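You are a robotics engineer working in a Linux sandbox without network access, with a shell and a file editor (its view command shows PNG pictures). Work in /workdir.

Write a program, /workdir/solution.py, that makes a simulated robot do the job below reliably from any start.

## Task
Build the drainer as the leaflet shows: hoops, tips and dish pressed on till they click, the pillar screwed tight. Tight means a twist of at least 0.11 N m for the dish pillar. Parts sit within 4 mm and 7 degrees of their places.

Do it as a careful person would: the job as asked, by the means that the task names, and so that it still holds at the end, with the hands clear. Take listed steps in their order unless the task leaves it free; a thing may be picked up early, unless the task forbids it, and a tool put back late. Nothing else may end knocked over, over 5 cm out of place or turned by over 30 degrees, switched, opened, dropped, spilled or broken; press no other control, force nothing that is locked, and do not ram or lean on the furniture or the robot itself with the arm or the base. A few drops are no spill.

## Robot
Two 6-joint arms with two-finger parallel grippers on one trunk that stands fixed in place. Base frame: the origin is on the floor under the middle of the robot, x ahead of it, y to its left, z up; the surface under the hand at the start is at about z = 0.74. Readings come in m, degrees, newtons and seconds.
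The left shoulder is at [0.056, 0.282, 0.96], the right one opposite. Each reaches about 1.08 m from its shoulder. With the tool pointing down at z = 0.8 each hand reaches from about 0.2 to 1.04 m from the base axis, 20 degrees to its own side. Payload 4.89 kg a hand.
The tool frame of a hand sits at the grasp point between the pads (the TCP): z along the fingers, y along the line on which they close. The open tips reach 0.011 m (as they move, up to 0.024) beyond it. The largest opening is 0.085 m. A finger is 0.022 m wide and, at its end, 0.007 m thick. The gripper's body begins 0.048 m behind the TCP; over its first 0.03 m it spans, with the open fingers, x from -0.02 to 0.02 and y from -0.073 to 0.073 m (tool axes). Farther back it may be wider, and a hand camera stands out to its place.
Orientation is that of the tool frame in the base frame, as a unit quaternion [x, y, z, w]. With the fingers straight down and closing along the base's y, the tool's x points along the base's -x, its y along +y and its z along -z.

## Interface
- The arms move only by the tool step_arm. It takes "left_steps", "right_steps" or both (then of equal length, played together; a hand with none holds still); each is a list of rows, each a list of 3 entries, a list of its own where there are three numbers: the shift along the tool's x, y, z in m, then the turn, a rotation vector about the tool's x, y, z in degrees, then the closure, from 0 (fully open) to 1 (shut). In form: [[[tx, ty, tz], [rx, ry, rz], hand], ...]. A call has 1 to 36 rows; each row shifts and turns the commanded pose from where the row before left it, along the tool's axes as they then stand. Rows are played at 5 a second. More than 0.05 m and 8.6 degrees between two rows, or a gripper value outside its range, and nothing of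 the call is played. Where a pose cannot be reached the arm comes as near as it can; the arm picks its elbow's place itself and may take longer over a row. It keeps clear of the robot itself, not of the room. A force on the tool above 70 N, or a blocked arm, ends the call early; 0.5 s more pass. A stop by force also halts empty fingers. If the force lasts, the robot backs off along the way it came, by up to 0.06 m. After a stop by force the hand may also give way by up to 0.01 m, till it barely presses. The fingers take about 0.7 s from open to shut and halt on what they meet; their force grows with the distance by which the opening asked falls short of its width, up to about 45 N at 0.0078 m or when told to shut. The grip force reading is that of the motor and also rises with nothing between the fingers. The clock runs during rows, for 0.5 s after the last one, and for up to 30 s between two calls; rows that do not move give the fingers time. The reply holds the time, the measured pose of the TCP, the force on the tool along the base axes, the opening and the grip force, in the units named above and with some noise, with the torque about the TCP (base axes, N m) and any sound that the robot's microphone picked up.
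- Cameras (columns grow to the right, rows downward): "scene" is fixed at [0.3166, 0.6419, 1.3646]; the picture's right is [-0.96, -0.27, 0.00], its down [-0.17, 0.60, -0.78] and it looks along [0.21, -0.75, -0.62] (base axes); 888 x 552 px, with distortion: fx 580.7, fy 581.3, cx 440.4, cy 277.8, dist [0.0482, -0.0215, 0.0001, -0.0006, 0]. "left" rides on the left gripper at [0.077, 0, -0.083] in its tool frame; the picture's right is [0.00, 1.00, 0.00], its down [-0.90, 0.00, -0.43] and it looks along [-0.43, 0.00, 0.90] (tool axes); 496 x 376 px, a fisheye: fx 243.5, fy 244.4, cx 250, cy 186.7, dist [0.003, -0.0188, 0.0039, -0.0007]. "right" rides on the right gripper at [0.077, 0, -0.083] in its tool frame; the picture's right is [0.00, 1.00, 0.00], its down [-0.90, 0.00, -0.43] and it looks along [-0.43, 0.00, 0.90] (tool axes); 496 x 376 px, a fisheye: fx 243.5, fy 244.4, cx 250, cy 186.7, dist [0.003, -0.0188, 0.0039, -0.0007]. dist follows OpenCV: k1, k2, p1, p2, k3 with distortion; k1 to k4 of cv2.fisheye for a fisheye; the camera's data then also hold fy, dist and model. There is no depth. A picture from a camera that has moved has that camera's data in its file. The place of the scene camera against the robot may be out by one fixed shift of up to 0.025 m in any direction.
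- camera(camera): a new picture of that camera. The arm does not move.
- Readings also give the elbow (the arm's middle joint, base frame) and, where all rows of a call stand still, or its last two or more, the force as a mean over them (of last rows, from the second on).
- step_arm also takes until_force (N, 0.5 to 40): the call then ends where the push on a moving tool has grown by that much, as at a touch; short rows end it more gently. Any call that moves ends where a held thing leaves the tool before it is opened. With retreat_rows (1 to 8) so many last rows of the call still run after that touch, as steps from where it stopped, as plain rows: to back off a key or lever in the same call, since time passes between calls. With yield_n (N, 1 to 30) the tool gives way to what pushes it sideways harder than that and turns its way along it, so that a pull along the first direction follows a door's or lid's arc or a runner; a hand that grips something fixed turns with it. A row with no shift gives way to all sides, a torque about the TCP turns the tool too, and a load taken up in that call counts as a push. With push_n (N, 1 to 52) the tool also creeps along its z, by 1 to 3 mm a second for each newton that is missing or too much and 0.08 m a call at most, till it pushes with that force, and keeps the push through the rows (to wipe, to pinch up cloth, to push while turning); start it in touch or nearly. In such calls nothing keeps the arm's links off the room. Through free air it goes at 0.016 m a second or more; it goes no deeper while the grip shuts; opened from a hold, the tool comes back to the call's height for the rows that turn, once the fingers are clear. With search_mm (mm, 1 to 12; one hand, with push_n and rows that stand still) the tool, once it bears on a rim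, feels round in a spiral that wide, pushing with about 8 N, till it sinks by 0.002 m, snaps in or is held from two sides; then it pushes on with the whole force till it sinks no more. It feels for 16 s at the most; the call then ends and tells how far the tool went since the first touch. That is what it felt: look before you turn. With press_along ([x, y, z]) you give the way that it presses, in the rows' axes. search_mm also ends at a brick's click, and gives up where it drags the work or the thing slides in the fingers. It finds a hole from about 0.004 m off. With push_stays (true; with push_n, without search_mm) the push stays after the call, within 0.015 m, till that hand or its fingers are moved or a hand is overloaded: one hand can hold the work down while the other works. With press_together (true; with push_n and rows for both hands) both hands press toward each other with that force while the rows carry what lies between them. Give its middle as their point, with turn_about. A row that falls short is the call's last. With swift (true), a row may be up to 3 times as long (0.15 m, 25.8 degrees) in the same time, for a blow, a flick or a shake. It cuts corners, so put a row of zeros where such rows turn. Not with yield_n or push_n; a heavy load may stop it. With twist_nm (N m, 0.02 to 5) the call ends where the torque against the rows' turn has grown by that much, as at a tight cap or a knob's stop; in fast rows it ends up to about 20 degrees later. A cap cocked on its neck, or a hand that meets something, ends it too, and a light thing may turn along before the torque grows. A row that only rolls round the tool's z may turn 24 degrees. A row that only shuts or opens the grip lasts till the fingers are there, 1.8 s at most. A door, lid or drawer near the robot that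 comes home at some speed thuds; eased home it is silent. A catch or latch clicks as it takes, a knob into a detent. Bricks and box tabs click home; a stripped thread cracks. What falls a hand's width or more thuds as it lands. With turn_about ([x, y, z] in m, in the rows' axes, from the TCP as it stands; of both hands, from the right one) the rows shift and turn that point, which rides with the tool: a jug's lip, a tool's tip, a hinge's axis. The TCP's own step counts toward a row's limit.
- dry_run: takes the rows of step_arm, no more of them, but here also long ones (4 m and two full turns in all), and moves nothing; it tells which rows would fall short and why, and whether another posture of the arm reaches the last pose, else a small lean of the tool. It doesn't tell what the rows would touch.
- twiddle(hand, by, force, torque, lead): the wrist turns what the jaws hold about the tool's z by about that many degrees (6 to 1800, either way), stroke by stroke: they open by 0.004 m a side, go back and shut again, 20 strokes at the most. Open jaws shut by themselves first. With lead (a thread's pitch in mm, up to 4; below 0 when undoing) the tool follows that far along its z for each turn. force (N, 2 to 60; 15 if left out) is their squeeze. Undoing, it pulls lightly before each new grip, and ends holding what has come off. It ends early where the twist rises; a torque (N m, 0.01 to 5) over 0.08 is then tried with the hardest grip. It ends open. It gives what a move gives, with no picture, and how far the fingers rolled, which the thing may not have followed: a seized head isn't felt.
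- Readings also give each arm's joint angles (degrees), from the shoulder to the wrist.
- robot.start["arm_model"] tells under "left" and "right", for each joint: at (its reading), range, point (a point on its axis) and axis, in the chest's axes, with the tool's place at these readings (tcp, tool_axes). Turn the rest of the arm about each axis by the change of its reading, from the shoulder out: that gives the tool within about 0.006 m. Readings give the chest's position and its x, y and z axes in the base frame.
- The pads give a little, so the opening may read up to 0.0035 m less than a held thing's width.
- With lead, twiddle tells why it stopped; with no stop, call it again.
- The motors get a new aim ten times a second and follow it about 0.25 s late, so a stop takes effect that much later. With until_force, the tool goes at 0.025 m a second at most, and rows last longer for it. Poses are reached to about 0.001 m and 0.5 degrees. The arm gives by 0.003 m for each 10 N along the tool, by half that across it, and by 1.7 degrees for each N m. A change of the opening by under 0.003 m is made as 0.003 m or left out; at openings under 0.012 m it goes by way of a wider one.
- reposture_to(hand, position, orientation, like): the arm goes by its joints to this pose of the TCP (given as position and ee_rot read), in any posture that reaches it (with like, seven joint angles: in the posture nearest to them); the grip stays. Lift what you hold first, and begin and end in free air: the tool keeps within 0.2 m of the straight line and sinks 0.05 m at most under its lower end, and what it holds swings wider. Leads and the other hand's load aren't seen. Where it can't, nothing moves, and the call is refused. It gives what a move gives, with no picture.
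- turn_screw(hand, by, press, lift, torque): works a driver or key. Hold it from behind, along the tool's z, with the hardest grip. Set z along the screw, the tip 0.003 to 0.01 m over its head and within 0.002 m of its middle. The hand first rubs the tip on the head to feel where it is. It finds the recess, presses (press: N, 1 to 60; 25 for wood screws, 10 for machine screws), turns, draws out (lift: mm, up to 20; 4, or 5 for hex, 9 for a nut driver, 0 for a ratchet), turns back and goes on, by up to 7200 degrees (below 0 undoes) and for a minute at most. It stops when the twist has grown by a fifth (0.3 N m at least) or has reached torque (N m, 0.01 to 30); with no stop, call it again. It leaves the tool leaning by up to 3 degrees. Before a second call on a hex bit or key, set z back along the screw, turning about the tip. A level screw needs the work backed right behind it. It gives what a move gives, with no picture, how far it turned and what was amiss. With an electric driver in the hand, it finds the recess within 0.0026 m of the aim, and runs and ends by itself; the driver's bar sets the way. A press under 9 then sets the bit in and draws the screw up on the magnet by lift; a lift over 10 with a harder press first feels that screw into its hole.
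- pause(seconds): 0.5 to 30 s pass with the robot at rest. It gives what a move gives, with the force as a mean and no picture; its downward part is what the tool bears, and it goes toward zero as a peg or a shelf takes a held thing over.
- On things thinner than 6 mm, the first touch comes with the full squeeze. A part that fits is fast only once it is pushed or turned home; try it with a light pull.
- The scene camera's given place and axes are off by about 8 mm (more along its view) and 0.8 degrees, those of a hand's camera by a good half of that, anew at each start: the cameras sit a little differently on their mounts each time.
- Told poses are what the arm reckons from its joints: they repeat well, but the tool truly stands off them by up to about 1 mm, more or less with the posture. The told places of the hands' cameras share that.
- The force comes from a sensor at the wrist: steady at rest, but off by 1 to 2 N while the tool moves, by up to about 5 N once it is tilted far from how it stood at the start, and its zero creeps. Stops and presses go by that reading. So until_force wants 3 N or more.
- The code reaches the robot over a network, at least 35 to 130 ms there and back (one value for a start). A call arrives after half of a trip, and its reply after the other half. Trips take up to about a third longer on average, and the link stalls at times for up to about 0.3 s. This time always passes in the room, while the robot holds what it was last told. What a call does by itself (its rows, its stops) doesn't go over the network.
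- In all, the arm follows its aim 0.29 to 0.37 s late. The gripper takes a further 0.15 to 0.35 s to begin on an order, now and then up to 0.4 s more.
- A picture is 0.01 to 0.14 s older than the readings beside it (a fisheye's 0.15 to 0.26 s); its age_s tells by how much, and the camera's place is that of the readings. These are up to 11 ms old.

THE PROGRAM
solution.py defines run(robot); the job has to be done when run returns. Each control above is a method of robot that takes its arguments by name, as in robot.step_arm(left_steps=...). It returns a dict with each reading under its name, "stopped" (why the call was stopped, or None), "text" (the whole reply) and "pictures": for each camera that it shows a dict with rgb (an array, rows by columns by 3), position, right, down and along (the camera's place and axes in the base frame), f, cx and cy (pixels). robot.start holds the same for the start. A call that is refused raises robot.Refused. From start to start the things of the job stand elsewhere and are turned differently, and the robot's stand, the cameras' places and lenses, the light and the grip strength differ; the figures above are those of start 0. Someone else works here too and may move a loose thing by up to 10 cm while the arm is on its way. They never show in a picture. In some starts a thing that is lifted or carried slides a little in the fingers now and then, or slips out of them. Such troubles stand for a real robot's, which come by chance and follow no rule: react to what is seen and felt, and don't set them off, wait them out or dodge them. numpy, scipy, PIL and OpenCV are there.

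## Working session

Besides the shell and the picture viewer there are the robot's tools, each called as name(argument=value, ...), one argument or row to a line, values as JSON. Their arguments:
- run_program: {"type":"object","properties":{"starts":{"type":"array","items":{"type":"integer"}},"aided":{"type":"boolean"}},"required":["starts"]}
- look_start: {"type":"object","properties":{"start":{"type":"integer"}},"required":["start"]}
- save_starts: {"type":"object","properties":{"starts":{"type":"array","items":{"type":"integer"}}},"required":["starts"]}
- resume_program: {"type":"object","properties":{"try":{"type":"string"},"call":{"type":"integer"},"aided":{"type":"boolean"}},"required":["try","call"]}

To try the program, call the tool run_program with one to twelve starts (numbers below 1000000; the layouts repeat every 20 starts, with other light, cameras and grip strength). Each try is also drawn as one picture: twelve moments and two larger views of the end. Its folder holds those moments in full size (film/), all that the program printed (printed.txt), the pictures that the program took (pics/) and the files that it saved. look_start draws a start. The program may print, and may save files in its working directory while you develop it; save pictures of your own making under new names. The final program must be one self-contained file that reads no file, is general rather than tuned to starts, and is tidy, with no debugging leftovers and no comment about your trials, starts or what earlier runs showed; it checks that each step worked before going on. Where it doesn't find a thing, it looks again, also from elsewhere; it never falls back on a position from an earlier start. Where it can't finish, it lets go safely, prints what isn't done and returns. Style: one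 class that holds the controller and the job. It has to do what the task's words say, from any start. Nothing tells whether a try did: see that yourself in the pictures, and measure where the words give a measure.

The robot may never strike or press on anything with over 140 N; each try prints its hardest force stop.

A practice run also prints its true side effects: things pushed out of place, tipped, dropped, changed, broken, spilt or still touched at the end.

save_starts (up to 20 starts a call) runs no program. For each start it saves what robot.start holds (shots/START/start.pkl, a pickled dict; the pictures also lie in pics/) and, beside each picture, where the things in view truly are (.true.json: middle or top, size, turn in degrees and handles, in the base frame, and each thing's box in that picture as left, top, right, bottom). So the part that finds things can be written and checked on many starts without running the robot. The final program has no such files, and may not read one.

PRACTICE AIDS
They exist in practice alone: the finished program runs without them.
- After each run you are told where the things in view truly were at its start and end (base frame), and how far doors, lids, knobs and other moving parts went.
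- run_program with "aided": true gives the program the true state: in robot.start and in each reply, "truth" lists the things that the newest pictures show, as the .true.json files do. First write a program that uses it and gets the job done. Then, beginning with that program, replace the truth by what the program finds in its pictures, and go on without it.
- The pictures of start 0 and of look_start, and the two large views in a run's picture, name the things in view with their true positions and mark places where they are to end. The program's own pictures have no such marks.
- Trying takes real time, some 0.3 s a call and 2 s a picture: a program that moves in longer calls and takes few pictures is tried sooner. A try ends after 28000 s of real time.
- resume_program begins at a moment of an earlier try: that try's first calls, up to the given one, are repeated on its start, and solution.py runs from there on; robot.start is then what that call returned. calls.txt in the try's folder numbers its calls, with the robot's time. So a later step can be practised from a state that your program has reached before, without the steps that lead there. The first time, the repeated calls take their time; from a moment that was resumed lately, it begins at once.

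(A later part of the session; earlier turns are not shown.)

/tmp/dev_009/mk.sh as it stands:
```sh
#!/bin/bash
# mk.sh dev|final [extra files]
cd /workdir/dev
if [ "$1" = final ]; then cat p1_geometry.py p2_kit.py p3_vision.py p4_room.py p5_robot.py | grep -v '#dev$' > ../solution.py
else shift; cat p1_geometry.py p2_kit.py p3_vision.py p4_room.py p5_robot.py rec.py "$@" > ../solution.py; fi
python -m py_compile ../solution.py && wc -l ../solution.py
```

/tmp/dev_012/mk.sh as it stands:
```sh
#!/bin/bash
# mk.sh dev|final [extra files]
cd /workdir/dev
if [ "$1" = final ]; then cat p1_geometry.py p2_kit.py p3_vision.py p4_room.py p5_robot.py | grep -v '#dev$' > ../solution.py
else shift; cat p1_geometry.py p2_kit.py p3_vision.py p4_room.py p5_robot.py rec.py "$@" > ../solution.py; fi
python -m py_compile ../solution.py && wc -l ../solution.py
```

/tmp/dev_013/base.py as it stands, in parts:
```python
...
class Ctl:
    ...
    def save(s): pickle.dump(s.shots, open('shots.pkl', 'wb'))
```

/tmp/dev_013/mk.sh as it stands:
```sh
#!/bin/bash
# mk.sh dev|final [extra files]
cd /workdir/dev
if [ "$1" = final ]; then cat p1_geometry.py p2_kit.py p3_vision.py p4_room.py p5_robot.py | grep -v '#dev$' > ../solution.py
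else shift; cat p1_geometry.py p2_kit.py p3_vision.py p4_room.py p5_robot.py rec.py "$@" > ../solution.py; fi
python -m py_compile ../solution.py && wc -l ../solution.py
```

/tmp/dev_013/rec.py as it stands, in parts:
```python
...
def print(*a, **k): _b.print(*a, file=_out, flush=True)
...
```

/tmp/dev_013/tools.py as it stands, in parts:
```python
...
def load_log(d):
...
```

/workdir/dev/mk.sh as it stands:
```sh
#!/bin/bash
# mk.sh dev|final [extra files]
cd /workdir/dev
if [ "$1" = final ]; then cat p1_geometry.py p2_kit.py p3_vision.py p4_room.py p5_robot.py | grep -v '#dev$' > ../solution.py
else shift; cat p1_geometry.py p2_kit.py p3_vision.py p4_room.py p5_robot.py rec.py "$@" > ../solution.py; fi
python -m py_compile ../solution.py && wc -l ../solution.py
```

```bash
cd /workdir; dev/mk.sh final; grep -n "print(\|#dev\|open(\|pickle\|_tb\|checkpoint\|give_up" solution.py; grep -n "#" solution.py | grep -v "# -----"; awk 'length>125{print FILENAME":"FNR": "length}' solution.py; ls runs/014_start110; sed -n '56,60p;240,250p' runs/014_start110/calls.txt | cut -c1-220; mkdir -p /tmp/dev_015; cp dev/p*.py solution.py /tmp/dev_015; md5sum solution.py; sed -n '/def fasten/,$p' solution.py
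```

```text
1737 ../solution.py
1641:            print(f"A {site.kind} is pressed down with the full force, but no click was heard.")
1714:            print("Mishap:", mishap)
1727:            print("Giving up:", loss)
1733:        print("Not done: " + ", ".join(undone) if undone else "The drainer is built.")
calls.txt
film
film.png
log.pkl
log.txt
pics
printed.txt
solution.py
state_104.pkl
state_112.pkl
state_123.pkl
state_132.pkl
state_147.pkl
state_162.pkl
state_175.pkl
state_199.pkl
state_207.pkl
state_218.pkl
state_241.pkl
state_253.pkl
state_272.pkl
state_287.pkl
state_301.pkl
state_315.pkl
state_328.pkl
state_341.pkl
state_356.pkl
state_371.pkl
state_386.pkl
state_401.pkl
state_45.pkl
state_59.pkl
state_74.pkl
state_89.pkl
56 108.5 s step_arm
57 109.8 s step_arm
58 111.1 s step_arm
59 111.2 s camera
60 112.8 s step_arm
240 432.3 s step_arm
241 432.4 s camera
242 441.0 s step_arm
243 441.1 s camera
244 442.4 s step_arm
245 447.7 s step_arm
246 449.2 s step_arm
247 449.3 s camera
248 452.0 s step_arm
249 457.3 s step_arm
250 457.4 s camera
7ea17113d623b822404750a3bdb083a9  solution.py
    def fasten(self, site):
        """Presses or screws the held part home as its kind asks, and lets go of it."""
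        part = self.held.part
        if site.kind in CLICKING and not self.clicked:
            self.push(24)
        if site.kind == "pillar":
            self.screw()
        self.let_go()
        part.pose, clear = self.seat(site, part.pose), self.tool[2, 3] + 0.01
        if site.kind == "pillar" or site.kind in CLICKING and not self.clicked:
            proud = self.touch_top(part) - KINDS[site.kind].height
            for force in (32, 52):
                if site.kind in CLICKING and not self.clicked:
                    self.play(self.still(8), push_n=force)
            self.move(at_height(self.tool, clear), within=0.003)
            if site.kind == "pillar" and abs(proud) > 0.003:
                raise RuntimeError("the pillar is not down on the tray")

    def shows_home(self, part, site, views):
        """Whether the views show a part at its site."""
        self.track_tray(views)
        found = fit(part.shape, self.seat(site, part.pose), views, [0.0005, 0.0005, 0.002, 0.5, 0.5, 0.5],
                    others=self.things(part))
        return found.quality > (0.45 if site.kind in CLICKING else 0.25)

    def screw(self):
        """Turns the pillar on till the twist shows that it is tight."""
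        for _ in range(4):
            self.take_reading(self.robot.twiddle(hand=self.hand, by=1200, force=25, torque=TIGHT, lead=1.6))
            if "twist" in str(self.reading["stopped"]):
                return
        self.let_go()
        raise RuntimeError("the pillar does not get tight")

    # ------------------------------------------------------------ the job

    def empty_sites(self):
        return [site for site in self.sites if not site.part]

    def on_tray(self, part):
        points = apply(inverse(self.tray.pose) @ part.pose, part.shape.corners)
        return (np.abs(points[:, :2]) < TRAY.corners[:, :2].max(0)).all(1).any()

    def fill(self, site, plan, landed=False):
        """Puts a part in at a site, unless it has landed there already, fastens it and checks it."""
        part = plan.part
        self.pick(plan)
        if not landed:
            self.clicked = False
            self.bring(site, plan.goal)
        self.fasten(site)
        if site.kind in CLICKING and not self.clicked:
            if not landed:
                raise RuntimeError(f"the {site.kind} did not click")
            print(f"A {site.kind} is pressed down with the full force, but no click was heard.")
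        if not (site.kind == "pillar" or self.shows_home(part, site, [self.look()])
                or self.shows_home(part, site, self.look_round(part.pose[:2, 3]))):
            raise RuntimeError(f"the {site.kind} is not to be seen at its place")
        part.pose, part.site, site.part, self.clicked = self.seat(site, part.pose), site, part, False

    def rearrange(self, plan):
        """Takes a part to a free place on the table."""
        self.pick(plan)
        self.lift_out()
        self.set_down(plan.goal)
        plan.part.fetched = upright(plan.goal)
        if not upright(plan.goal):
            self.search(plan.goal[:2, 3])

    def next_step(self):
        """Fills the next site, or gets a part ready for it."""
        sites = self.empty_sites()
        site, kind, loose = sites[0], sites[0].kind, [part for part in self.parts if not part.site]
        for other, part in product(sites, loose):
            if other.kind == part.kind == kind and self.at_site(part, other):
                plan = self.plan(part, grasps(kind), [part.pose])
                if plan.cost < np.inf:
                    return self.fill(other, plan, landed=True)
        strays = [part for part in loose if self.on_tray(part) or part.kind == kind and not standing(part.pose)]
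        aside = cheapest(map(self.plan_to_stand, strays))
        if aside.cost < BLOCKED:
            return self.rearrange(aside)
        ready = [part for part in loose if part.kind == kind and standing(part.pose)]
        goals = [site.host.part.pose @ site.pose @ turn(z=yaw) for yaw in range(0, 360, KINDS[kind].symmetry or 15)]
        direct = cheapest(self.plan(part, grasps(kind), goals) for part in ready)
        if direct.cost >= BLOCKED:
            aside = cheapest([aside, *[self.plan_to_stand(part) for part in ready if not part.fetched]])
        if min(aside.cost, direct.cost) == np.inf:
            self.doubts += [part.pose[:2, 3] for part in loose if part.kind == kind]
            raise RuntimeError(f"no hand can get at a {kind}")
        return self.rearrange(aside) if aside.cost < direct.cost else self.fill(site, direct)

    def free_hand(self):
        """Draws the hand back from where it is, and stands what it holds on the table."""
        if not self.held:
            self.play(self.rows([drawn_in(self.arms[self.hand], backed(self.tool, self.opening, ABOVE_PARTS))], 0.03))
            return
        part = self.held.part
        self.move(shift(z=0.03) @ self.tool, within=0.004)
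        part.pose = self.tool @ self.held.pose
        way = Record(**{**vars(self.held.way), "pose": inverse(self.held.pose)})
        plan = cheapest(self.plan(part, [way], self.free_places(part, attitude), [self.hand])
                        for attitude in (np.eye(4), *lying_down(part)))
        if plan.cost < np.inf:
            self.set_down(plan.goal)
        else:
            self.feel([at_height(self.tool, TABLE)], 4)
            self.let_go()

    def work(self):
        """Clears up after any mishap, and then goes on with the leaflet to its end."""
        if not self.ground:
            self.set_up()
        if self.doubts:
            self.free_hand()
        while self.doubts:
            self.search(self.doubts[-1])
            self.doubts.pop()
        while self.empty_sites():
            self.next_step()

    def attempt(self, action, *arguments):
        """Tells whether an action went through; if not, the place of the hand is noted for another look."""
        try:
            action(*arguments)
            return True
        except (RuntimeError, ValueError, self.robot.Refused) as mishap:
            print("Mishap:", mishap)
            place = apply(self.tool, [0, 0, 0.03])[:2]
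            if self.ground and all(np.linalg.norm(place - doubt) > 0.08 for doubt in self.doubts):
                self.doubts.append(place)
            return False

    def build(self):
        """Does the job, and takes the hands clear of it however that ends."""
        mishaps = []
        try:
            while not self.attempt(self.work) and mishaps.count(len(self.empty_sites())) < MISHAPS_PER_STEP:
                mishaps.append(len(self.empty_sites()))
        except LookupError as loss:
            print("Giving up:", loss)
        if self.doubts:
            self.attempt(self.free_hand)
        for hand in HANDS:
            self.attempt(self.use, hand)
        undone = [site.kind for site in self.empty_sites()]
        print("Not done: " + ", ".join(undone) if undone else "The drainer is built.")


def run(robot):
    Builder(robot).build()
```

```bash
cd /workdir; grep -h "twiddle" runs/01[1234]*/log.txt | grep -o "stopped: [^']*" | sort | uniq -c; for d in runs/014_*; do echo ${d#runs/} $(awk '/^pick dish/{f=1} f&&/seated/{print; exit}' $d/log.txt); done; python - <<'E'
exec(open('/workdir/dev/tools.py').read())
start,log=load_log('/workdir/runs/014_start116')
for n,k,r in log:
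    if n=='twiddle': print(r['right_wrist_torque'],r['left_wrist_torque'],[l for l in r['text'].split('\n') if 'wist' in l or 'rolled' in l])
E
```

```text
     35 stopped: the twist at the wrist rose to the torque asked for
014_start100 seated 0.85 292 [ 0.37 -0.36 0.61 0.16 0.23 -0. ]
014_start102 seated 0.95 293 [0.22 0.02 0.7 0.02 0.25 0.02]
014_start105 seated 0.93 216 [ 0.2 0.04 0.06 -0.11 -0.09 -0.01]
014_start107 seated 0.95 277 [ 0.22 0.3 0.08 -0.14 0.13 -0. ]
014_start109 seated 0.94 216 [ 0.1 -0.02 1.07 0.05 -0.01 0. ]
014_start110 seated 0.95 282 [ 0.27 0.23 0.44 -0.11 0.19 0.01]
014_start111 seated 0.93 212 [ 0.21 -0.09 0.98 -0. 0.08 -0.02]
014_start113 seated 0.95 291 [ 0.23 -0.06 0.69 0.16 0.11 0.03]
014_start114 seated 0.93 188 [ 0.21 0.03 0.79 -0.01 0.05 -0.01]
014_start116 seated 0.94 226 [ 0.15 -0.16 1.15 0.11 0.01 0.02]
014_start117 seated 0.89 291 [ 0.16 -0.02 1.14 0.07 0.12 -0.02]
014_start119 seated 0.95 284 [ 0.2 -0.1 0.45 0.02 0.14 -0. ]
[-0.07, 0.07, 0.01] [-0.03, -0.02, 0.01] ['fingers rolled: 1040.0']
[-0.06, 0.02, 0.03] [-0.03, -0.01, 0.02] ['fingers rolled: 28.0', 'stopped: the twist at the wrist rose to the torque asked for']
```

run_program(
  starts=[120,121,123,124,126,128,132,135,138,142,153,170],
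)

```text
start 120: the program ran to its end; ended at 708 s after 348 calls; force stops 0; side effects: none; picture: runs/015_start120/film.png
truly, at the start (base frame, m): cup peg middle [0.728, -0.031, 0.787], turned -39.0 degrees; cup peg middle [0.737, -0.169, 0.787], turned 123.0 degrees; cup peg middle [0.492, -0.301, 0.787], turned -118.0 degrees; cup peg middle [0.68, -0.309, 0.787], turned 179.0 degrees; chopstick cup middle [0.574, -0.277, 0.78], turned 158.0 degrees; cup divider middle [0.389, -0.334, 0.787], turned 103.0 degrees; plate hoop middle [0.431, 0.285, 0.776], turned -171.0 degrees; plate hoop middle [0.485, 0.243, 0.776], turned 166.0 degrees; plate hoop middle [0.542, 0.247, 0.776], turned -169.0 degrees; plate hoop middle [0.589, 0.236, 0.776], turned 179.0 degrees; plate hoop middle [0.727, 0.235, 0.776], turned -178.0 degrees; plate hoop middle [0.666, 0.242, 0.776], turned 166.0 degrees; peg tip middle [0.449, -0.008, 0.751], turned 112.0 degrees; peg tip middle [0.397, -0.074, 0.751], turned -69.0 degrees; peg tip middle [0.386, 0.205, 0.751], turned -23.0 degrees; peg tip middle [0.505, -0.229, 0.751], turned 145.0 degrees
truly, at the end (base frame, m): cup peg middle [0.523, -0.07, 0.795], turned -40.0 degrees; cup peg middle [0.523, -0.014, 0.795], turned 123.0 degrees; cup peg middle [0.523, 0.042, 0.795], turned -118.0 degrees; cup peg middle [0.523, 0.098, 0.795], turned 179.0 degrees; chopstick cup middle [0.639, -0.125, 0.788], turned 179.0 degrees; cup divider middle [0.638, -0.126, 0.799], turned 90.0 degrees; plate hoop middle [0.618, 0.102, 0.785], turned -90.0 degrees; plate hoop middle [0.617, -0.03, 0.785], turned 90.0 degrees; plate hoop middle [0.618, 0.036, 0.785], turned -90.0 degrees; plate hoop middle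 [0.618, 0.069, 0.785], turned 90.0 degrees; plate hoop middle [0.617, 0.003, 0.785], turned -90.0 degrees; plate hoop middle [0.617, -0.063, 0.785], turned 90.0 degrees; peg tip middle [0.523, 0.098, 0.844], turned 111.0 degrees; peg tip middle [0.523, -0.07, 0.844], turned -70.0 degrees; peg tip middle [0.523, -0.014, 0.844], turned -24.0 degrees; peg tip middle [0.523, 0.042, 0.844], turned 143.0 degrees
The drainer is built.

start 121: the program ran to its end; ended at 655 s after 327 calls; force stops 0; side effects: none; picture: runs/015_start121/film.png
truly, at the start (base frame, m): cup peg middle [0.781, -0.028, 0.787], turned -78.0 degrees; cup peg middle [0.499, -0.127, 0.787], turned 144.0 degrees; cup peg middle [0.625, -0.202, 0.787], turned -177.0 degrees; cup peg middle [0.499, -0.052, 0.787], turned 98.0 degrees; chopstick cup middle [0.652, -0.316, 0.78], turned 32.0 degrees; cup divider middle [0.828, -0.235, 0.787], turned -2.0 degrees; plate hoop middle [0.474, 0.305, 0.776], turned -158.0 degrees; plate hoop middle [0.538, 0.263, 0.776], turned -172.0 degrees; plate hoop middle [0.588, 0.277, 0.776], turned 171.0 degrees; plate hoop middle [0.628, 0.294, 0.776], turned -180.0 degrees; plate hoop middle [0.688, 0.254, 0.776], turned 155.0 degrees; plate hoop middle [0.756, 0.267, 0.776], turned -171.0 degrees; peg tip middle [0.684, 0.352, 0.751], turned -109.0 degrees; peg tip middle [0.498, 0.03, 0.751], turned -88.0 degrees; peg tip middle [0.412, -0.104, 0.751], turned 129.0 degrees; peg tip middle [0.472, 0.217, 0.751], turned 103.0 degrees
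truly, at the end (base frame, m): cup peg middle [0.574, 0.147, 0.795], turned -77.0 degrees; cup peg middle [0.574, 0.036, 0.795], turned 144.0 degrees; cup peg middle [0.574, 0.092, 0.795], turned -178.0 degrees; cup peg middle [0.574, -0.021, 0.795], turned 98.0 degrees; chopstick cup middle [0.69, -0.076, 0.788], turned 0.0 degrees; cup divider middle [0.691, -0.075, 0.799], turned 0.0 degrees; plate hoop middle [0.668, 0.052, 0.785], turned -90.0 degrees; plate hoop middle [0.668, 0.085, 0.785], turned -90.0 degrees; plate hoop middle [0.668, 0.118, 0.785], turned 90.0 degrees; plate hoop middle [0.668, 0.151, 0.785], turned 90.0 degrees; plate hoop middle [0.668, -0.014, 0.785], turned 90.0 degrees; plate hoop middle [0.668, 0.019, 0.785], turned -90.0 degrees; peg tip middle [0.574, 0.147, 0.844], turned -108.0 degrees; peg tip middle [0.574, 0.092, 0.844], turned -91.0 degrees; peg tip middle [0.574, -0.021, 0.844], turned 129.0 degrees; peg tip middle [0.574, 0.036, 0.844], turned 107.0 degrees
The drainer is built.

start 123: the program ran to its end; ended at 681 s after 341 calls; force stops 0; side effects: none; picture: runs/015_start123/film.png
truly, at the start (base frame, m): cup peg middle [0.778, 0.129, 0.787], turned -159.0 degrees; cup peg middle [0.466, -0.288, 0.787], turned 71.0 degrees; cup peg middle [0.653, -0.259, 0.787], turned -118.0 degrees; cup peg middle [0.786, -0.06, 0.787], turned 25.0 degrees; chopstick cup middle [0.738, -0.227, 0.78], turned 36.0 degrees; cup divider middle [0.584, -0.201, 0.787], turned 62.0 degrees; plate hoop middle [0.486, 0.339, 0.776], turned -170.0 degrees; plate hoop middle [0.501, 0.212, 0.776], turned -178.0 degrees; plate hoop middle [0.583, 0.265, 0.776], turned -165.0 degrees; plate hoop middle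 [0.641, 0.295, 0.776], turned -175.0 degrees; plate hoop middle [0.681, 0.293, 0.776], turned 176.0 degrees; plate hoop middle [0.794, 0.247, 0.776], turned -177.0 degrees; peg tip middle [0.49, 0.136, 0.751], turned -90.0 degrees; peg tip middle [0.559, 0.356, 0.751], turned -60.0 degrees; peg tip middle [0.475, -0.218, 0.751], turned -100.0 degrees; peg tip middle [0.666, -0.17, 0.751], turned 100.0 degrees
truly, at the end (base frame, m): cup peg middle [0.574, 0.149, 0.795], turned -160.0 degrees; cup peg middle [0.574, 0.093, 0.795], turned 71.0 degrees; cup peg middle [0.573, -0.019, 0.795], turned -119.0 degrees; cup peg middle [0.573, 0.037, 0.795], turned 24.0 degrees; chopstick cup middle [0.689, -0.075, 0.788], turned 0.0 degrees; cup divider middle [0.688, -0.076, 0.799], turned 91.0 degrees; plate hoop middle [0.667, 0.053, 0.785], turned -90.0 degrees; plate hoop middle [0.667, 0.02, 0.785], turned -90.0 degrees; plate hoop middle [0.667, -0.013, 0.785], turned -90.0 degrees; plate hoop middle [0.668, 0.086, 0.785], turned -90.0 degrees; plate hoop middle [0.668, 0.119, 0.785], turned 89.0 degrees; plate hoop middle [0.668, 0.152, 0.785], turned 89.0 degrees; peg tip middle [0.573, 0.037, 0.844], turned -92.0 degrees; peg tip middle [0.574, 0.093, 0.844], turned -65.0 degrees; peg tip middle [0.573, -0.019, 0.844], turned -101.0 degrees; peg tip middle [0.574, 0.149, 0.844], turned 97.0 degrees
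The drainer is built.

start 124: the program ran to its end; ended at 792 s after 382 calls; force stops 0; side effects: none; picture: runs/015_start124/film.png
truly, at the start (base frame, m): cup peg middle [0.744, -0.357, 0.787], turned 77.0 degrees; cup peg middle [0.686, -0.326, 0.787], turned -5.0 degrees; cup peg middle [0.743, -0.257, 0.787], turned 7.0 degrees; cup peg middle [0.538, -0.365, 0.787], turned -52.0 degrees; chopstick cup middle [0.577, -0.281, 0.78], turned -57.0 degrees; cup divider middle [0.473, -0.372, 0.787], turned -116.0 degrees; plate hoop middle [0.463, 0.173, 0.776], turned -172.0 degrees; plate hoop middle [0.509, 0.126, 0.776], turned -179.0 degrees; plate hoop middle [0.592, 0.204, 0.776], turned -171.0 degrees; plate hoop middle [0.643, 0.189, 0.776], turned -176.0 degrees; plate hoop middle [0.688, 0.185, 0.776], turned -180.0 degrees; plate hoop middle [0.766, 0.223, 0.776], turned -158.0 degrees; peg tip middle [0.641, 0.106, 0.751], turned -121.0 degrees; peg tip middle [0.429, -0.132, 0.751], turned 48.0 degrees; peg tip middle [0.441, -0.07, 0.751], turned -81.0 degrees; peg tip middle [0.481, -0.304, 0.751], turned -134.0 degrees
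truly, at the end (base frame, m): cup peg middle [0.574, 0.048, 0.795], turned 70.0 degrees; cup peg middle [0.573, -0.064, 0.795], turned -6.0 degrees; cup peg middle [0.573, -0.12, 0.795], turned 7.0 degrees; cup peg middle [0.573, -0.008, 0.795], turned -52.0 degrees; chopstick cup middle [0.689, -0.176, 0.788], turned -90.0 degrees; cup divider middle [0.688, -0.177, 0.799], turned -89.0 degrees; plate hoop middle [0.667, -0.048, 0.785], turned -90.0 degrees; plate hoop middle [0.667, -0.081, 0.785], turned -90.0 degrees; plate hoop middle [0.667, -0.015, 0.785], turned -91.0 degrees; plate hoop middle [0.668, 0.018, 0.785], turned -91.0 degrees; plate hoop middle [0.668, 0.051, 0.785], turned 90.0 degrees; plate hoop middle [0.667, -0.114, 0.785], turned -91.0 degrees; peg tip middle [0.574, 0.048, 0.844], turned -124.0 degrees; peg tip middle [0.573, -0.064, 0.844], turned 46.0 degrees; peg tip middle [0.573, -0.12, 0.844], turned -78.0 degrees; peg tip middle [0.573, -0.008, 0.844], turned -135.0 degrees
Mishap: the hoop does not go in
Mishap: the hoop slipped out of the fingers
The drainer is built.

start 126: the program ran to its end; ended at 656 s after 336 calls; force stops 0; side effects: none; picture: runs/015_start126/film.png
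truly, at the start (base frame, m): cup peg middle [0.709, -0.37, 0.787], turned 58.0 degrees; cup peg middle [0.552, -0.351, 0.787], turned -19.0 degrees; cup peg middle [0.801, -0.265, 0.787], turned 161.0 degrees; cup peg middle [0.81, -0.312, 0.787], turned 108.0 degrees; chopstick cup middle [0.578, -0.276, 0.78], turned -98.0 degrees; cup divider middle [0.458, -0.348, 0.787], turned -4.0 degrees; plate hoop middle [0.492, 0.202, 0.776], turned -175.0 degrees; plate hoop middle [0.54, 0.183, 0.776], turned 169.0 degrees; plate hoop middle [0.598, 0.197, 0.776], turned 180.0 degrees; plate hoop middle [0.643, 0.167, 0.776], turned 174.0 degrees; plate hoop middle [0.809, 0.068, 0.776], turned 161.0 degrees; plate hoop middle [0.746, 0.218, 0.776], turned 166.0 degrees; peg tip middle [0.511, 0.285, 0.751], turned 109.0 degrees; peg tip middle [0.436, -0.054, 0.751], turned 134.0 degrees; peg tip middle [0.687, -0.279, 0.751], turned -148.0 degrees; peg tip middle [0.619, -0.359, 0.751], turned 54.0 degrees
truly, at the end (base frame, m): cup peg middle [0.574, 0.049, 0.795], turned 58.0 degrees; cup peg middle [0.574, -0.119, 0.795], turned -18.0 degrees; cup peg middle [0.574, -0.063, 0.795], turned 161.0 degrees; cup peg middle [0.574, -0.007, 0.795], turned 108.0 degrees; chopstick cup middle [0.691, -0.174, 0.788], turned -90.0 degrees; cup divider middle [0.691, -0.175, 0.799], turned -1.0 degrees; plate hoop middle [0.668, 0.053, 0.785], turned -90.0 degrees; plate hoop middle [0.668, 0.02, 0.785], turned 90.0 degrees; plate hoop middle [0.668, -0.013, 0.785], turned 90.0 degrees; plate hoop middle [0.668, -0.046, 0.785], turned 90.0 degrees; plate hoop middle [0.668, -0.079, 0.785], turned 90.0 degrees; plate hoop middle [0.668, -0.112, 0.785], turned 90.0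 degrees; peg tip middle [0.574, 0.049, 0.844], turned 109.0 degrees; peg tip middle [0.574, -0.119, 0.844], turned 135.0 degrees; peg tip middle [0.574, -0.007, 0.844], turned -147.0 degrees; peg tip middle [0.574, -0.063, 0.844], turned 55.0 degrees
The drainer is built.

start 128: the program ran to its end; ended at 748 s after 392 calls; force stops 0; side effects: none; picture: runs/015_start128/film.png
truly, at the start (base frame, m): cup peg middle [0.735, -0.167, 0.787], turned 58.0 degrees; cup peg middle [0.758, -0.263, 0.787], turned 39.0 degrees; cup peg middle [0.579, -0.182, 0.787], turned 158.0 degrees; cup peg middle [0.744, 0.032, 0.787], turned -139.0 degrees; chopstick cup middle [0.652, -0.241, 0.78], turned -131.0 degrees; cup divider middle [0.411, 0.004, 0.787], turned 155.0 degrees; plate hoop middle [0.442, 0.195, 0.776], turned 179.0 degrees; plate hoop middle [0.481, 0.333, 0.776], turned 168.0 degrees; plate hoop middle [0.54, 0.248, 0.776], turned 172.0 degrees; plate hoop middle [0.596, 0.263, 0.776], turned 174.0 degrees; plate hoop middle [0.641, 0.32, 0.776], turned -178.0 degrees; plate hoop middle [0.739, 0.231, 0.776], turned 158.0 degrees; peg tip middle [0.428, 0.089, 0.751], turned -151.0 degrees; peg tip middle [0.401, 0.4, 0.751], turned 97.0 degrees; peg tip middle [0.398, -0.161, 0.751], turned -163.0 degrees; peg tip middle [0.436, -0.117, 0.751], turned -22.0 degrees
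truly, at the end (base frame, m): cup peg middle [0.524, 0.093, 0.795], turned 57.0 degrees; cup peg middle [0.523, 0.149, 0.795], turned 38.0 degrees; cup peg middle [0.523, -0.019, 0.795], turned 156.0 degrees; cup peg middle [0.524, 0.037, 0.795], turned -139.0 degrees; chopstick cup middle [0.639, -0.075, 0.788], turned -89.0 degrees; cup divider middle [0.639, -0.075, 0.799], turned -177.0 degrees; plate hoop middle [0.617, 0.086, 0.785], turned 90.0 degrees; plate hoop middle [0.618, 0.152, 0.785], turned 90.0 degrees; plate hoop middle [0.617, 0.02, 0.785], turned 90.0 degrees; plate hoop middle [0.617, 0.053, 0.785], turned 90.0 degrees; plate hoop middle [0.618, 0.119, 0.785], turned 90.0 degrees; plate hoop middle [0.617, -0.013, 0.785], turned 90.0 degrees; peg tip middle [0.524, 0.037, 0.844], turned -143.0 degrees; peg tip middle [0.523, 0.149, 0.844], turned 105.0 degrees; peg tip middle [0.524, 0.093, 0.844], turned -165.0 degrees; peg tip middle [0.523, -0.019, 0.844], turned -23.0 degrees
Mishap: the fingers missed the pillar
The drainer is built.

start 132: the program ran to its end; ended at 758 s after 371 calls; force stops 0; side effects: none; picture: runs/015_start132/film.png
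truly, at the start (base frame, m): cup peg middle [0.397, -0.065, 0.787], turned -155.0 degrees; cup peg middle [0.618, -0.114, 0.787], turned -114.0 degrees; cup peg middle [0.451, 0.032, 0.787], turned 145.0 degrees; cup peg middle [0.758, -0.209, 0.787], turned -53.0 degrees; chopstick cup middle [0.666, -0.197, 0.78], turned -73.0 degrees; cup divider middle [0.546, -0.174, 0.787], turned 81.0 degrees; plate hoop middle [0.441, 0.322, 0.776], turned 180.0 degrees; plate hoop middle [0.488, 0.305, 0.776], turned 172.0 degrees; plate hoop middle [0.546, 0.371, 0.776], turned -173.0 degrees; plate hoop middle [0.583, 0.316, 0.776], turned -179.0 degrees; plate hoop middle [0.637, 0.321, 0.776], turned 166.0 degrees; plate hoop middle [0.712, 0.328, 0.776], turned -176.0 degrees; peg tip middle [0.373, 0.393, 0.751], turned -125.0 degrees; peg tip middle [0.38, 0.097, 0.751], turned -133.0 degrees; peg tip middle [0.402, 0.26, 0.751], turned -38.0 degrees; peg tip middle [0.713, 0.04, 0.751], turned 10.0 degrees
truly, at the end (base frame, m): cup peg middle [0.523, 0.086, 0.795], turned -154.0 degrees; cup peg middle [0.522, 0.141, 0.795], turned -113.0 degrees; cup peg middle [0.523, 0.029, 0.795], turned 146.0 degrees; cup peg middle [0.522, 0.197, 0.795], turned -53.0 degrees; chopstick cup middle [0.639, -0.025, 0.788], turned -90.0 degrees; cup divider middle [0.64, -0.026, 0.799], turned 90.0 degrees; plate hoop middle [0.616, 0.202, 0.785], turned -90.0 degrees; plate hoop middle [0.617, 0.103, 0.785], turned 91.0 degrees; plate hoop middle [0.617, 0.136, 0.785], turned -90.0 degrees; plate hoop middle [0.616, 0.169, 0.785], turned -90.0 degrees; plate hoop middle [0.617, 0.037, 0.785], turned 90.0 degrees; plate hoop middle [0.617, 0.07, 0.785], turned -89.0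 degrees; peg tip middle [0.522, 0.197, 0.844], turned -124.0 degrees; peg tip middle [0.523, 0.029, 0.844], turned -133.0 degrees; peg tip middle [0.523, 0.086, 0.844], turned -34.0 degrees; peg tip middle [0.522, 0.141, 0.844], turned 6.0 degrees
Mishap: the hoop slipped out of the fingers
The drainer is built.

start 135: the program ran to its end; ended at 679 s after 333 calls; force stops 0; side effects: none; picture: runs/015_start135/film.png
truly, at the start (base frame, m): cup peg middle [0.779, -0.308, 0.787], turned -88.0 degrees; cup peg middle [0.796, -0.438, 0.787], turned 143.0 degrees; cup peg middle [0.653, -0.323, 0.787], turned 170.0 degrees; cup peg middle [0.932, -0.398, 0.787], turned 106.0 degrees; chopstick cup middle [0.616, -0.401, 0.78], turned -164.0 degrees; cup divider middle [0.499, -0.225, 0.787], turned 56.0 degrees; plate hoop middle [0.538, 0.157, 0.776], turned 176.0 degrees; plate hoop middle [0.587, 0.149, 0.776], turned 177.0 degrees; plate hoop middle [0.641, 0.172, 0.776], turned -168.0 degrees; plate hoop middle [0.698, 0.173, 0.776], turned -174.0 degrees; plate hoop middle [0.866, 0.008, 0.776], turned 166.0 degrees; plate hoop middle [0.812, 0.082, 0.776], turned -179.0 degrees; peg tip middle [0.474, 0.116, 0.751], turned -5.0 degrees; peg tip middle [0.513, 0.059, 0.751], turned -38.0 degrees; peg tip middle [0.72, -0.358, 0.751], turned -109.0 degrees; peg tip middle [0.527, -0.135, 0.751], turned 152.0 degrees
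truly, at the end (base frame, m): cup peg middle [0.624, -0.112, 0.795], turned -88.0 degrees; cup peg middle [0.625, -0.057, 0.795], turned 143.0 degrees; cup peg middle [0.624, -0.169, 0.795], turned 170.0 degrees; cup peg middle [0.625, -0.001, 0.795], turned 151.0 degrees; chopstick cup middle [0.74, -0.224, 0.788], turned -180.0 degrees; cup divider middle [0.74, -0.225, 0.799], turned 90.0 degrees; plate hoop middle [0.719, -0.129, 0.785], turned 90.0 degrees; plate hoop middle [0.718, -0.162, 0.785], turned 90.0 degrees; plate hoop middle [0.719, -0.096, 0.785], turned -90.0 degrees; plate hoop middle [0.719, -0.063, 0.785], turned 90.0 degrees; plate hoop middle [0.719, 0.003, 0.785], turned 90.0 degrees; plate hoop middle [0.719, -0.03, 0.785], turned -90.0 degrees; peg tip middle [0.625, -0.057, 0.844], turned -2.0 degrees; peg tip middle [0.624, -0.112, 0.844], turned -38.0 degrees; peg tip middle [0.625, -0.001, 0.844], turned -109.0 degrees; peg tip middle [0.624, -0.169, 0.844], turned 148.0 degrees
The drainer is built.

start 138: the program ran to its end; ended at 741 s after 374 calls; force stops 0; side effects: none; picture: runs/015_start138/film.png
truly, at the start (base frame, m): cup peg middle [0.738, -0.113, 0.787], turned -105.0 degrees; cup peg middle [0.65, -0.194, 0.787], turned 105.0 degrees; cup peg middle [0.389, -0.281, 0.787], turned 98.0 degrees; cup peg middle [0.788, -0.291, 0.787], turned 48.0 degrees; chopstick cup middle [0.547, -0.221, 0.78], turned -134.0 degrees; cup divider middle [0.71, -0.214, 0.787], turned -79.0 degrees; plate hoop middle [0.391, 0.283, 0.776], turned -167.0 degrees; plate hoop middle [0.481, 0.319, 0.776], turned -162.0 degrees; plate hoop middle [0.543, 0.284, 0.776], turned 174.0 degrees; plate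 hoop middle [0.583, 0.302, 0.776], turned 177.0 degrees; plate hoop middle [0.65, 0.273, 0.776], turned 179.0 degrees; plate hoop middle [0.719, 0.32, 0.776], turned 161.0 degrees; peg tip middle [0.492, 0.231, 0.751], turned 79.0 degrees; peg tip middle [0.383, 0.186, 0.751], turned 93.0 degrees; peg tip middle [0.441, 0.167, 0.751], turned -96.0 degrees; peg tip middle [0.372, -0.005, 0.751], turned -63.0 degrees
truly, at the end (base frame, m): cup peg middle [0.523, 0.036, 0.795], turned -120.0 degrees; cup peg middle [0.523, -0.02, 0.795], turned 105.0 degrees; cup peg middle [0.523, 0.148, 0.795], turned 98.0 degrees; cup peg middle [0.523, 0.092, 0.795], turned 48.0 degrees; chopstick cup middle [0.639, -0.075, 0.788], turned -90.0 degrees; cup divider middle [0.639, -0.075, 0.799], turned -90.0 degrees; plate hoop middle [0.617, 0.086, 0.785], turned -90.0 degrees; plate hoop middle [0.617, 0.053, 0.785], turned -90.0 degrees; plate hoop middle [0.617, 0.119, 0.785], turned 90.0 degrees; plate hoop middle [0.617, 0.152, 0.785], turned 90.0 degrees; plate hoop middle [0.617, 0.02, 0.785], turned 90.0 degrees; plate hoop middle [0.617, -0.013, 0.785], turned 90.0 degrees; peg tip middle [0.523, 0.092, 0.844], turned 91.0 degrees; peg tip middle [0.523, 0.148, 0.844], turned 94.0 degrees; peg tip middle [0.523, 0.036, 0.844], turned -98.0 degrees; peg tip middle [0.523, -0.02, 0.844], turned -66.0 degrees
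Mishap: the pillar slipped out of the fingers
The drainer is built.

start 142: the program ran to its end; ended at 743 s after 376 calls; force stops 0; side effects: none; picture: runs/015_start142/film.png
truly, at the start (base frame, m): cup peg middle [0.528, -0.191, 0.787], turned -132.0 degrees; cup peg middle [0.873, -0.276, 0.787], turned -4.0 degrees; cup peg middle [0.534, -0.25, 0.787], turned 123.0 degrees; cup peg middle [0.463, -0.07, 0.787], turned 111.0 degrees; chopstick cup middle [0.683, -0.186, 0.78], turned -57.0 degrees; cup divider middle [0.566, -0.319, 0.787], turned -78.0 degrees; plate hoop middle [0.471, 0.325, 0.776], turned 176.0 degrees; plate hoop middle [0.512, 0.261, 0.776], turned -175.0 degrees; plate hoop middle [0.58, 0.312, 0.776], turned 155.0 degrees; plate hoop middle [0.642, 0.273, 0.776], turned 173.0 degrees; plate hoop middle [0.693, 0.25, 0.776], turned 167.0 degrees; plate hoop middle [0.824, 0.295, 0.776], turned 162.0 degrees; peg tip middle [0.47, -0.127, 0.751], turned 129.0 degrees; peg tip middle [0.486, 0.04, 0.751], turned -1.0 degrees; peg tip middle [0.497, 0.166, 0.751], turned -36.0 degrees; peg tip middle [0.497, 0.111, 0.751], turned 31.0 degrees
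truly, at the end (base frame, m): cup peg middle [0.573, 0.036, 0.795], turned -129.0 degrees; cup peg middle [0.574, 0.149, 0.795], turned 26.0 degrees; cup peg middle [0.573, 0.092, 0.795], turned 123.0 degrees; cup peg middle [0.573, -0.02, 0.795], turned 111.0 degrees; chopstick cup middle [0.688, -0.075, 0.788], turned -90.0 degrees; cup divider middle [0.689, -0.074, 0.799], turned -90.0 degrees; plate hoop middle [0.667, 0.119, 0.785], turned 89.0 degrees; plate hoop middle [0.667, 0.086, 0.785], turned -90.0 degrees; plate hoop middle [0.667, 0.02, 0.785], turned 90.0 degrees; plate hoop middle [0.667, 0.053, 0.785], turned 89.0 degrees; plate hoop middle [0.667, -0.013, 0.785], turned 90.0 degrees; plate hoop middle [0.668, 0.152, 0.785], turned 90.0 degrees; peg tip middle [0.573, 0.036, 0.844], turned 130.0 degrees; peg tip middle [0.573, -0.02, 0.844], turned -1.0 degrees; peg tip middle [0.574, 0.149, 0.844], turned -40.0 degrees; peg tip middle [0.573, 0.092, 0.844], turned 30.0 degrees
Mishap: the pillar is not where it was
Mishap: the peg does not go in
The drainer is built.

start 153: the program ran to its end; ended at 854 s after 445 calls; force stops 0; side effects: none; picture: runs/015_start153/film.png
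truly, at the start (base frame, m): cup peg middle [0.744, 0.11, 0.787], turned 67.0 degrees; cup peg middle [0.591, -0.224, 0.787], turned 171.0 degrees; cup peg middle [0.682, -0.119, 0.787], turned 111.0 degrees; cup peg middle [0.418, -0.181, 0.787], turned 178.0 degrees; chopstick cup middle [0.569, -0.152, 0.78], turned -87.0 degrees; cup divider middle [0.474, -0.21, 0.787], turned 88.0 degrees; plate hoop middle [0.454, 0.215, 0.776], turned 177.0 degrees; plate hoop middle [0.422, 0.359, 0.776], turned 170.0 degrees; plate hoop middle [0.482, 0.34, 0.776], turned -175.0 degrees; plate hoop middle [0.573, 0.38, 0.776], turned 147.0 degrees; plate hoop middle [0.634, 0.33, 0.776], turned 180.0 degrees; plate hoop middle [0.676, 0.365, 0.776], turned 171.0 degrees; peg tip middle [0.526, 0.265, 0.751], turned 1.0 degrees; peg tip middle [0.393, 0.143, 0.751], turned -82.0 degrees; peg tip middle [0.366, 0.327, 0.751], turned 58.0 degrees; peg tip middle [0.393, -0.001, 0.751], turned -18.0 degrees
truly, at the end (base frame, m): cup peg middle [0.522, 0.086, 0.795], turned 67.0 degrees; cup peg middle [0.523, 0.198, 0.795], turned 174.0 degrees; cup peg middle [0.522, 0.142, 0.795], turned 111.0 degrees; cup peg middle [0.522, 0.03, 0.795], turned 178.0 degrees; chopstick cup middle [0.639, -0.026, 0.788], turned -90.0 degrees; cup divider middle [0.639, -0.026, 0.799], turned 89.0 degrees; plate hoop middle [0.617, 0.07, 0.785], turned 90.0 degrees; plate hoop middle [0.617, 0.202, 0.785], turned 90.0 degrees; plate hoop middle [0.617, 0.103, 0.785], turned -90.0 degrees; plate hoop middle [0.616, 0.037, 0.785], turned 90.0 degrees; plate hoop middle [0.617, 0.169, 0.785], turned 90.0 degrees; plate hoop middle [0.617, 0.136, 0.785], turned 90.0 degrees; peg tip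 middle [0.522, 0.142, 0.844], turned 2.0 degrees; peg tip middle [0.522, 0.03, 0.844], turned -82.0 degrees; peg tip middle [0.523, 0.198, 0.844], turned 58.0 degrees; peg tip middle [0.522, 0.086, 0.844], turned -82.0 degrees
Mishap: the pillar slipped out of the fingers
Mishap: the pillar is not where it was
Mishap: the pillar is not where it was
The drainer is built.

start 170: the program ran to its end; ended at 735 s after 368 calls; force stops 0; side effects: none; picture: runs/015_start170/film.png
truly, at the start (base frame, m): cup peg middle [0.479, -0.322, 0.787], turned 13.0 degrees; cup peg middle [0.681, -0.291, 0.787], turned 11.0 degrees; cup peg middle [0.833, 0.08, 0.787], turned 36.0 degrees; cup peg middle [0.509, -0.261, 0.787], turned -14.0 degrees; chopstick cup middle [0.754, -0.273, 0.78], turned 107.0 degrees; cup divider middle [0.639, -0.223, 0.787], turned 46.0 degrees; plate hoop middle [0.495, 0.128, 0.776], turned 150.0 degrees; plate hoop middle [0.574, 0.212, 0.776], turned 177.0 degrees; plate hoop middle [0.635, 0.283, 0.776], turned 160.0 degrees; plate hoop middle [0.696, 0.235, 0.776], turned -179.0 degrees; plate hoop middle [0.747, 0.227, 0.776], turned -177.0 degrees; plate hoop middle [0.794, 0.202, 0.776], turned 169.0 degrees; peg tip middle [0.514, 0.339, 0.751], turned -20.0 degrees; peg tip middle [0.477, -0.04, 0.751], turned -154.0 degrees; peg tip middle [0.558, 0.126, 0.751], turned -59.0 degrees; peg tip middle [0.547, -0.041, 0.751], turned -5.0 degrees
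truly, at the end (base frame, m): cup peg middle [0.623, 0.042, 0.795], turned 14.0 degrees; cup peg middle [0.623, -0.013, 0.795], turned 11.0 degrees; cup peg middle [0.624, 0.098, 0.795], turned 35.0 degrees; cup peg middle [0.623, -0.07, 0.795], turned -13.0 degrees; chopstick cup middle [0.739, -0.125, 0.788], turned -180.0 degrees; cup divider middle [0.739, -0.125, 0.799], turned 91.0 degrees; plate hoop middle [0.717, -0.063, 0.785], turned 90.0 degrees; plate hoop middle [0.717, 0.003, 0.785], turned 90.0 degrees; plate hoop middle [0.717, -0.03, 0.785], turned 90.0 degrees; plate hoop middle [0.717, 0.036, 0.785], turned -90.0 degrees; plate hoop middle [0.717, 0.102, 0.785], turned -91.0 degrees; plate hoop middle [0.717, 0.069, 0.785], turned 90.0 degrees; peg tip middle [0.623, -0.013, 0.844], turned -21.0 degrees; peg tip middle [0.623, -0.07, 0.844], turned -152.0 degrees; peg tip middle [0.623, 0.042, 0.844], turned -58.0 degrees; peg tip middle [0.624, 0.098, 0.844], turned -1.0 degrees
Mishap: the fingers missed the pillar
The drainer is built.
```

```bash
cd /workdir && md5sum solution.py && wc -l solution.py && ls runs | grep '^015' && ls runs/015_start120 && ls runs/015_start120/film && for d in runs/015_*; do echo "== $d"; cat $d/printed.txt; done
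```

```text
7ea17113d623b822404750a3bdb083a9  solution.py
1737 solution.py
015_start120
015_start121
015_start123
015_start124
015_start126
015_start128
015_start132
015_start135
015_start138
015_start142
015_start153
015_start170
calls.txt
film
film.png
pics
printed.txt
solution.py
00_0s.png
01_29s.png
02_53s.png
03_82s.png
04_127s.png
05_171s.png
06_204s.png
07_259s.png
08_330s.png
09_476s.png
10_590s.png
11_708s.png
== runs/015_start120
The drainer is built.
== runs/015_start121
The drainer is built.
== runs/015_start123
The drainer is built.
== runs/015_start124
Mishap: the hoop does not go in
Mishap: the hoop slipped out of the fingers
The drainer is built.
== runs/015_start126
The drainer is built.
== runs/015_start128
Mishap: the fingers missed the pillar
The drainer is built.
== runs/015_start132
Mishap: the hoop slipped out of the fingers
The drainer is built.
== runs/015_start135
The drainer is built.
== runs/015_start138
Mishap: the pillar slipped out of the fingers
The drainer is built.
== runs/015_start142
Mishap: the pillar is not where it was
Mishap: the peg does not go in
The drainer is built.
== runs/015_start153
Mishap: the pillar slipped out of the fingers
Mishap: the pillar is not where it was
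Mishap: the pillar is not where it was
The drainer is built.
== runs/015_start170
Mishap: the fingers missed the pillar
The drainer is built.
```

```bash
cd /workdir && python3 -c "
from PIL import Image
import glob
for d in sorted(glob.glob('runs/015_*')):
    print(d, Image.open(d+'/film.png').size, [Image.open(f).size for f in sorted(glob.glob(d+'/film/*'))[-1:]])
"; for d in runs/015_*; do cmp $d/solution.py solution.py && echo same; done
```

```text
runs/015_start120 (1280, 1000) [(640, 400)]
runs/015_start121 (1280, 1000) [(640, 400)]
runs/015_start123 (1280, 1000) [(640, 400)]
runs/015_start124 (1280, 1000) [(640, 400)]
runs/015_start126 (1280, 1000) [(640, 400)]
runs/015_start128 (1280, 1000) [(640, 400)]
runs/015_start132 (1280, 1000) [(640, 400)]
runs/015_start135 (1280, 1000) [(640, 400)]
runs/015_start138 (1280, 1000) [(640, 400)]
runs/015_start142 (1280, 1000) [(640, 400)]
runs/015_start153 (1280, 1000) [(640, 400)]
runs/015_start170 (1280, 1000) [(640, 400)]
same
same
same
same
same
same
same
same
same
same
same
same
```

View /workdir/runs/015_start153/film.png

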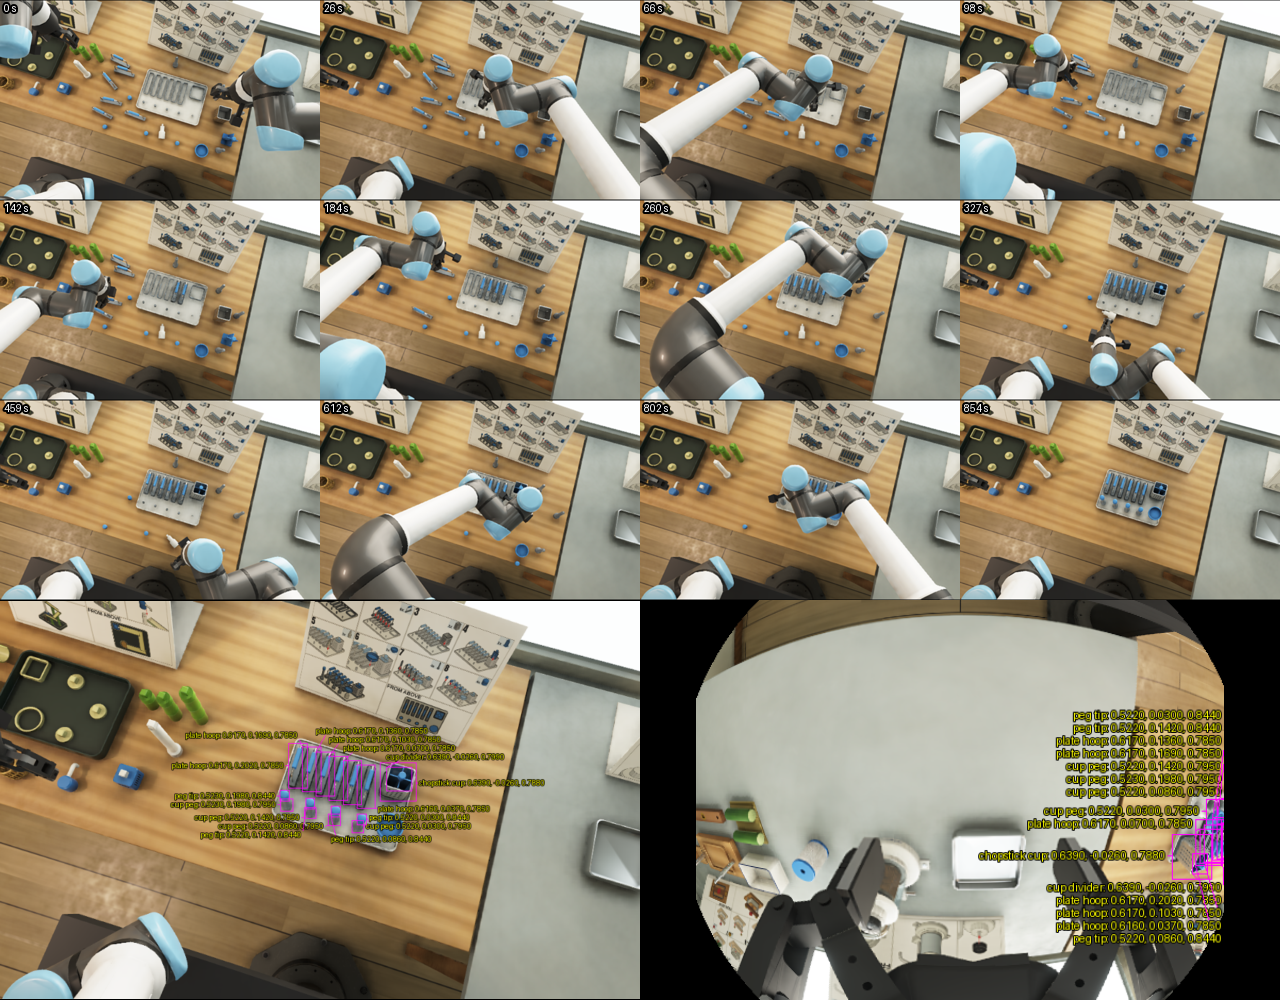

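```bash
cd /workdir && python3 -c "
from PIL import Image, ImageDraw
import glob
ds=sorted(glob.glob('runs/015_*'))
W,H=560,420
for part in range(2):
    sheet=Image.new('RGB',(W*3,H*2))
    for i,d in enumerate(ds[part*6:part*6+6]):
        im=Image.open(sorted(glob.glob(d+'/film/*'))[-1]).convert('RGB').crop((170,70,510,325)).resize((W,H),Image.LANCZOS)
        ImageDraw.Draw(im).text((5,5),d,fill=(255,255,0))
        sheet.paste(im,((i%3)*W,(i//3)*H))
    sheet.save(f'/tmp/final_sheet{part}.png')
"
```

```text
(no output)
```

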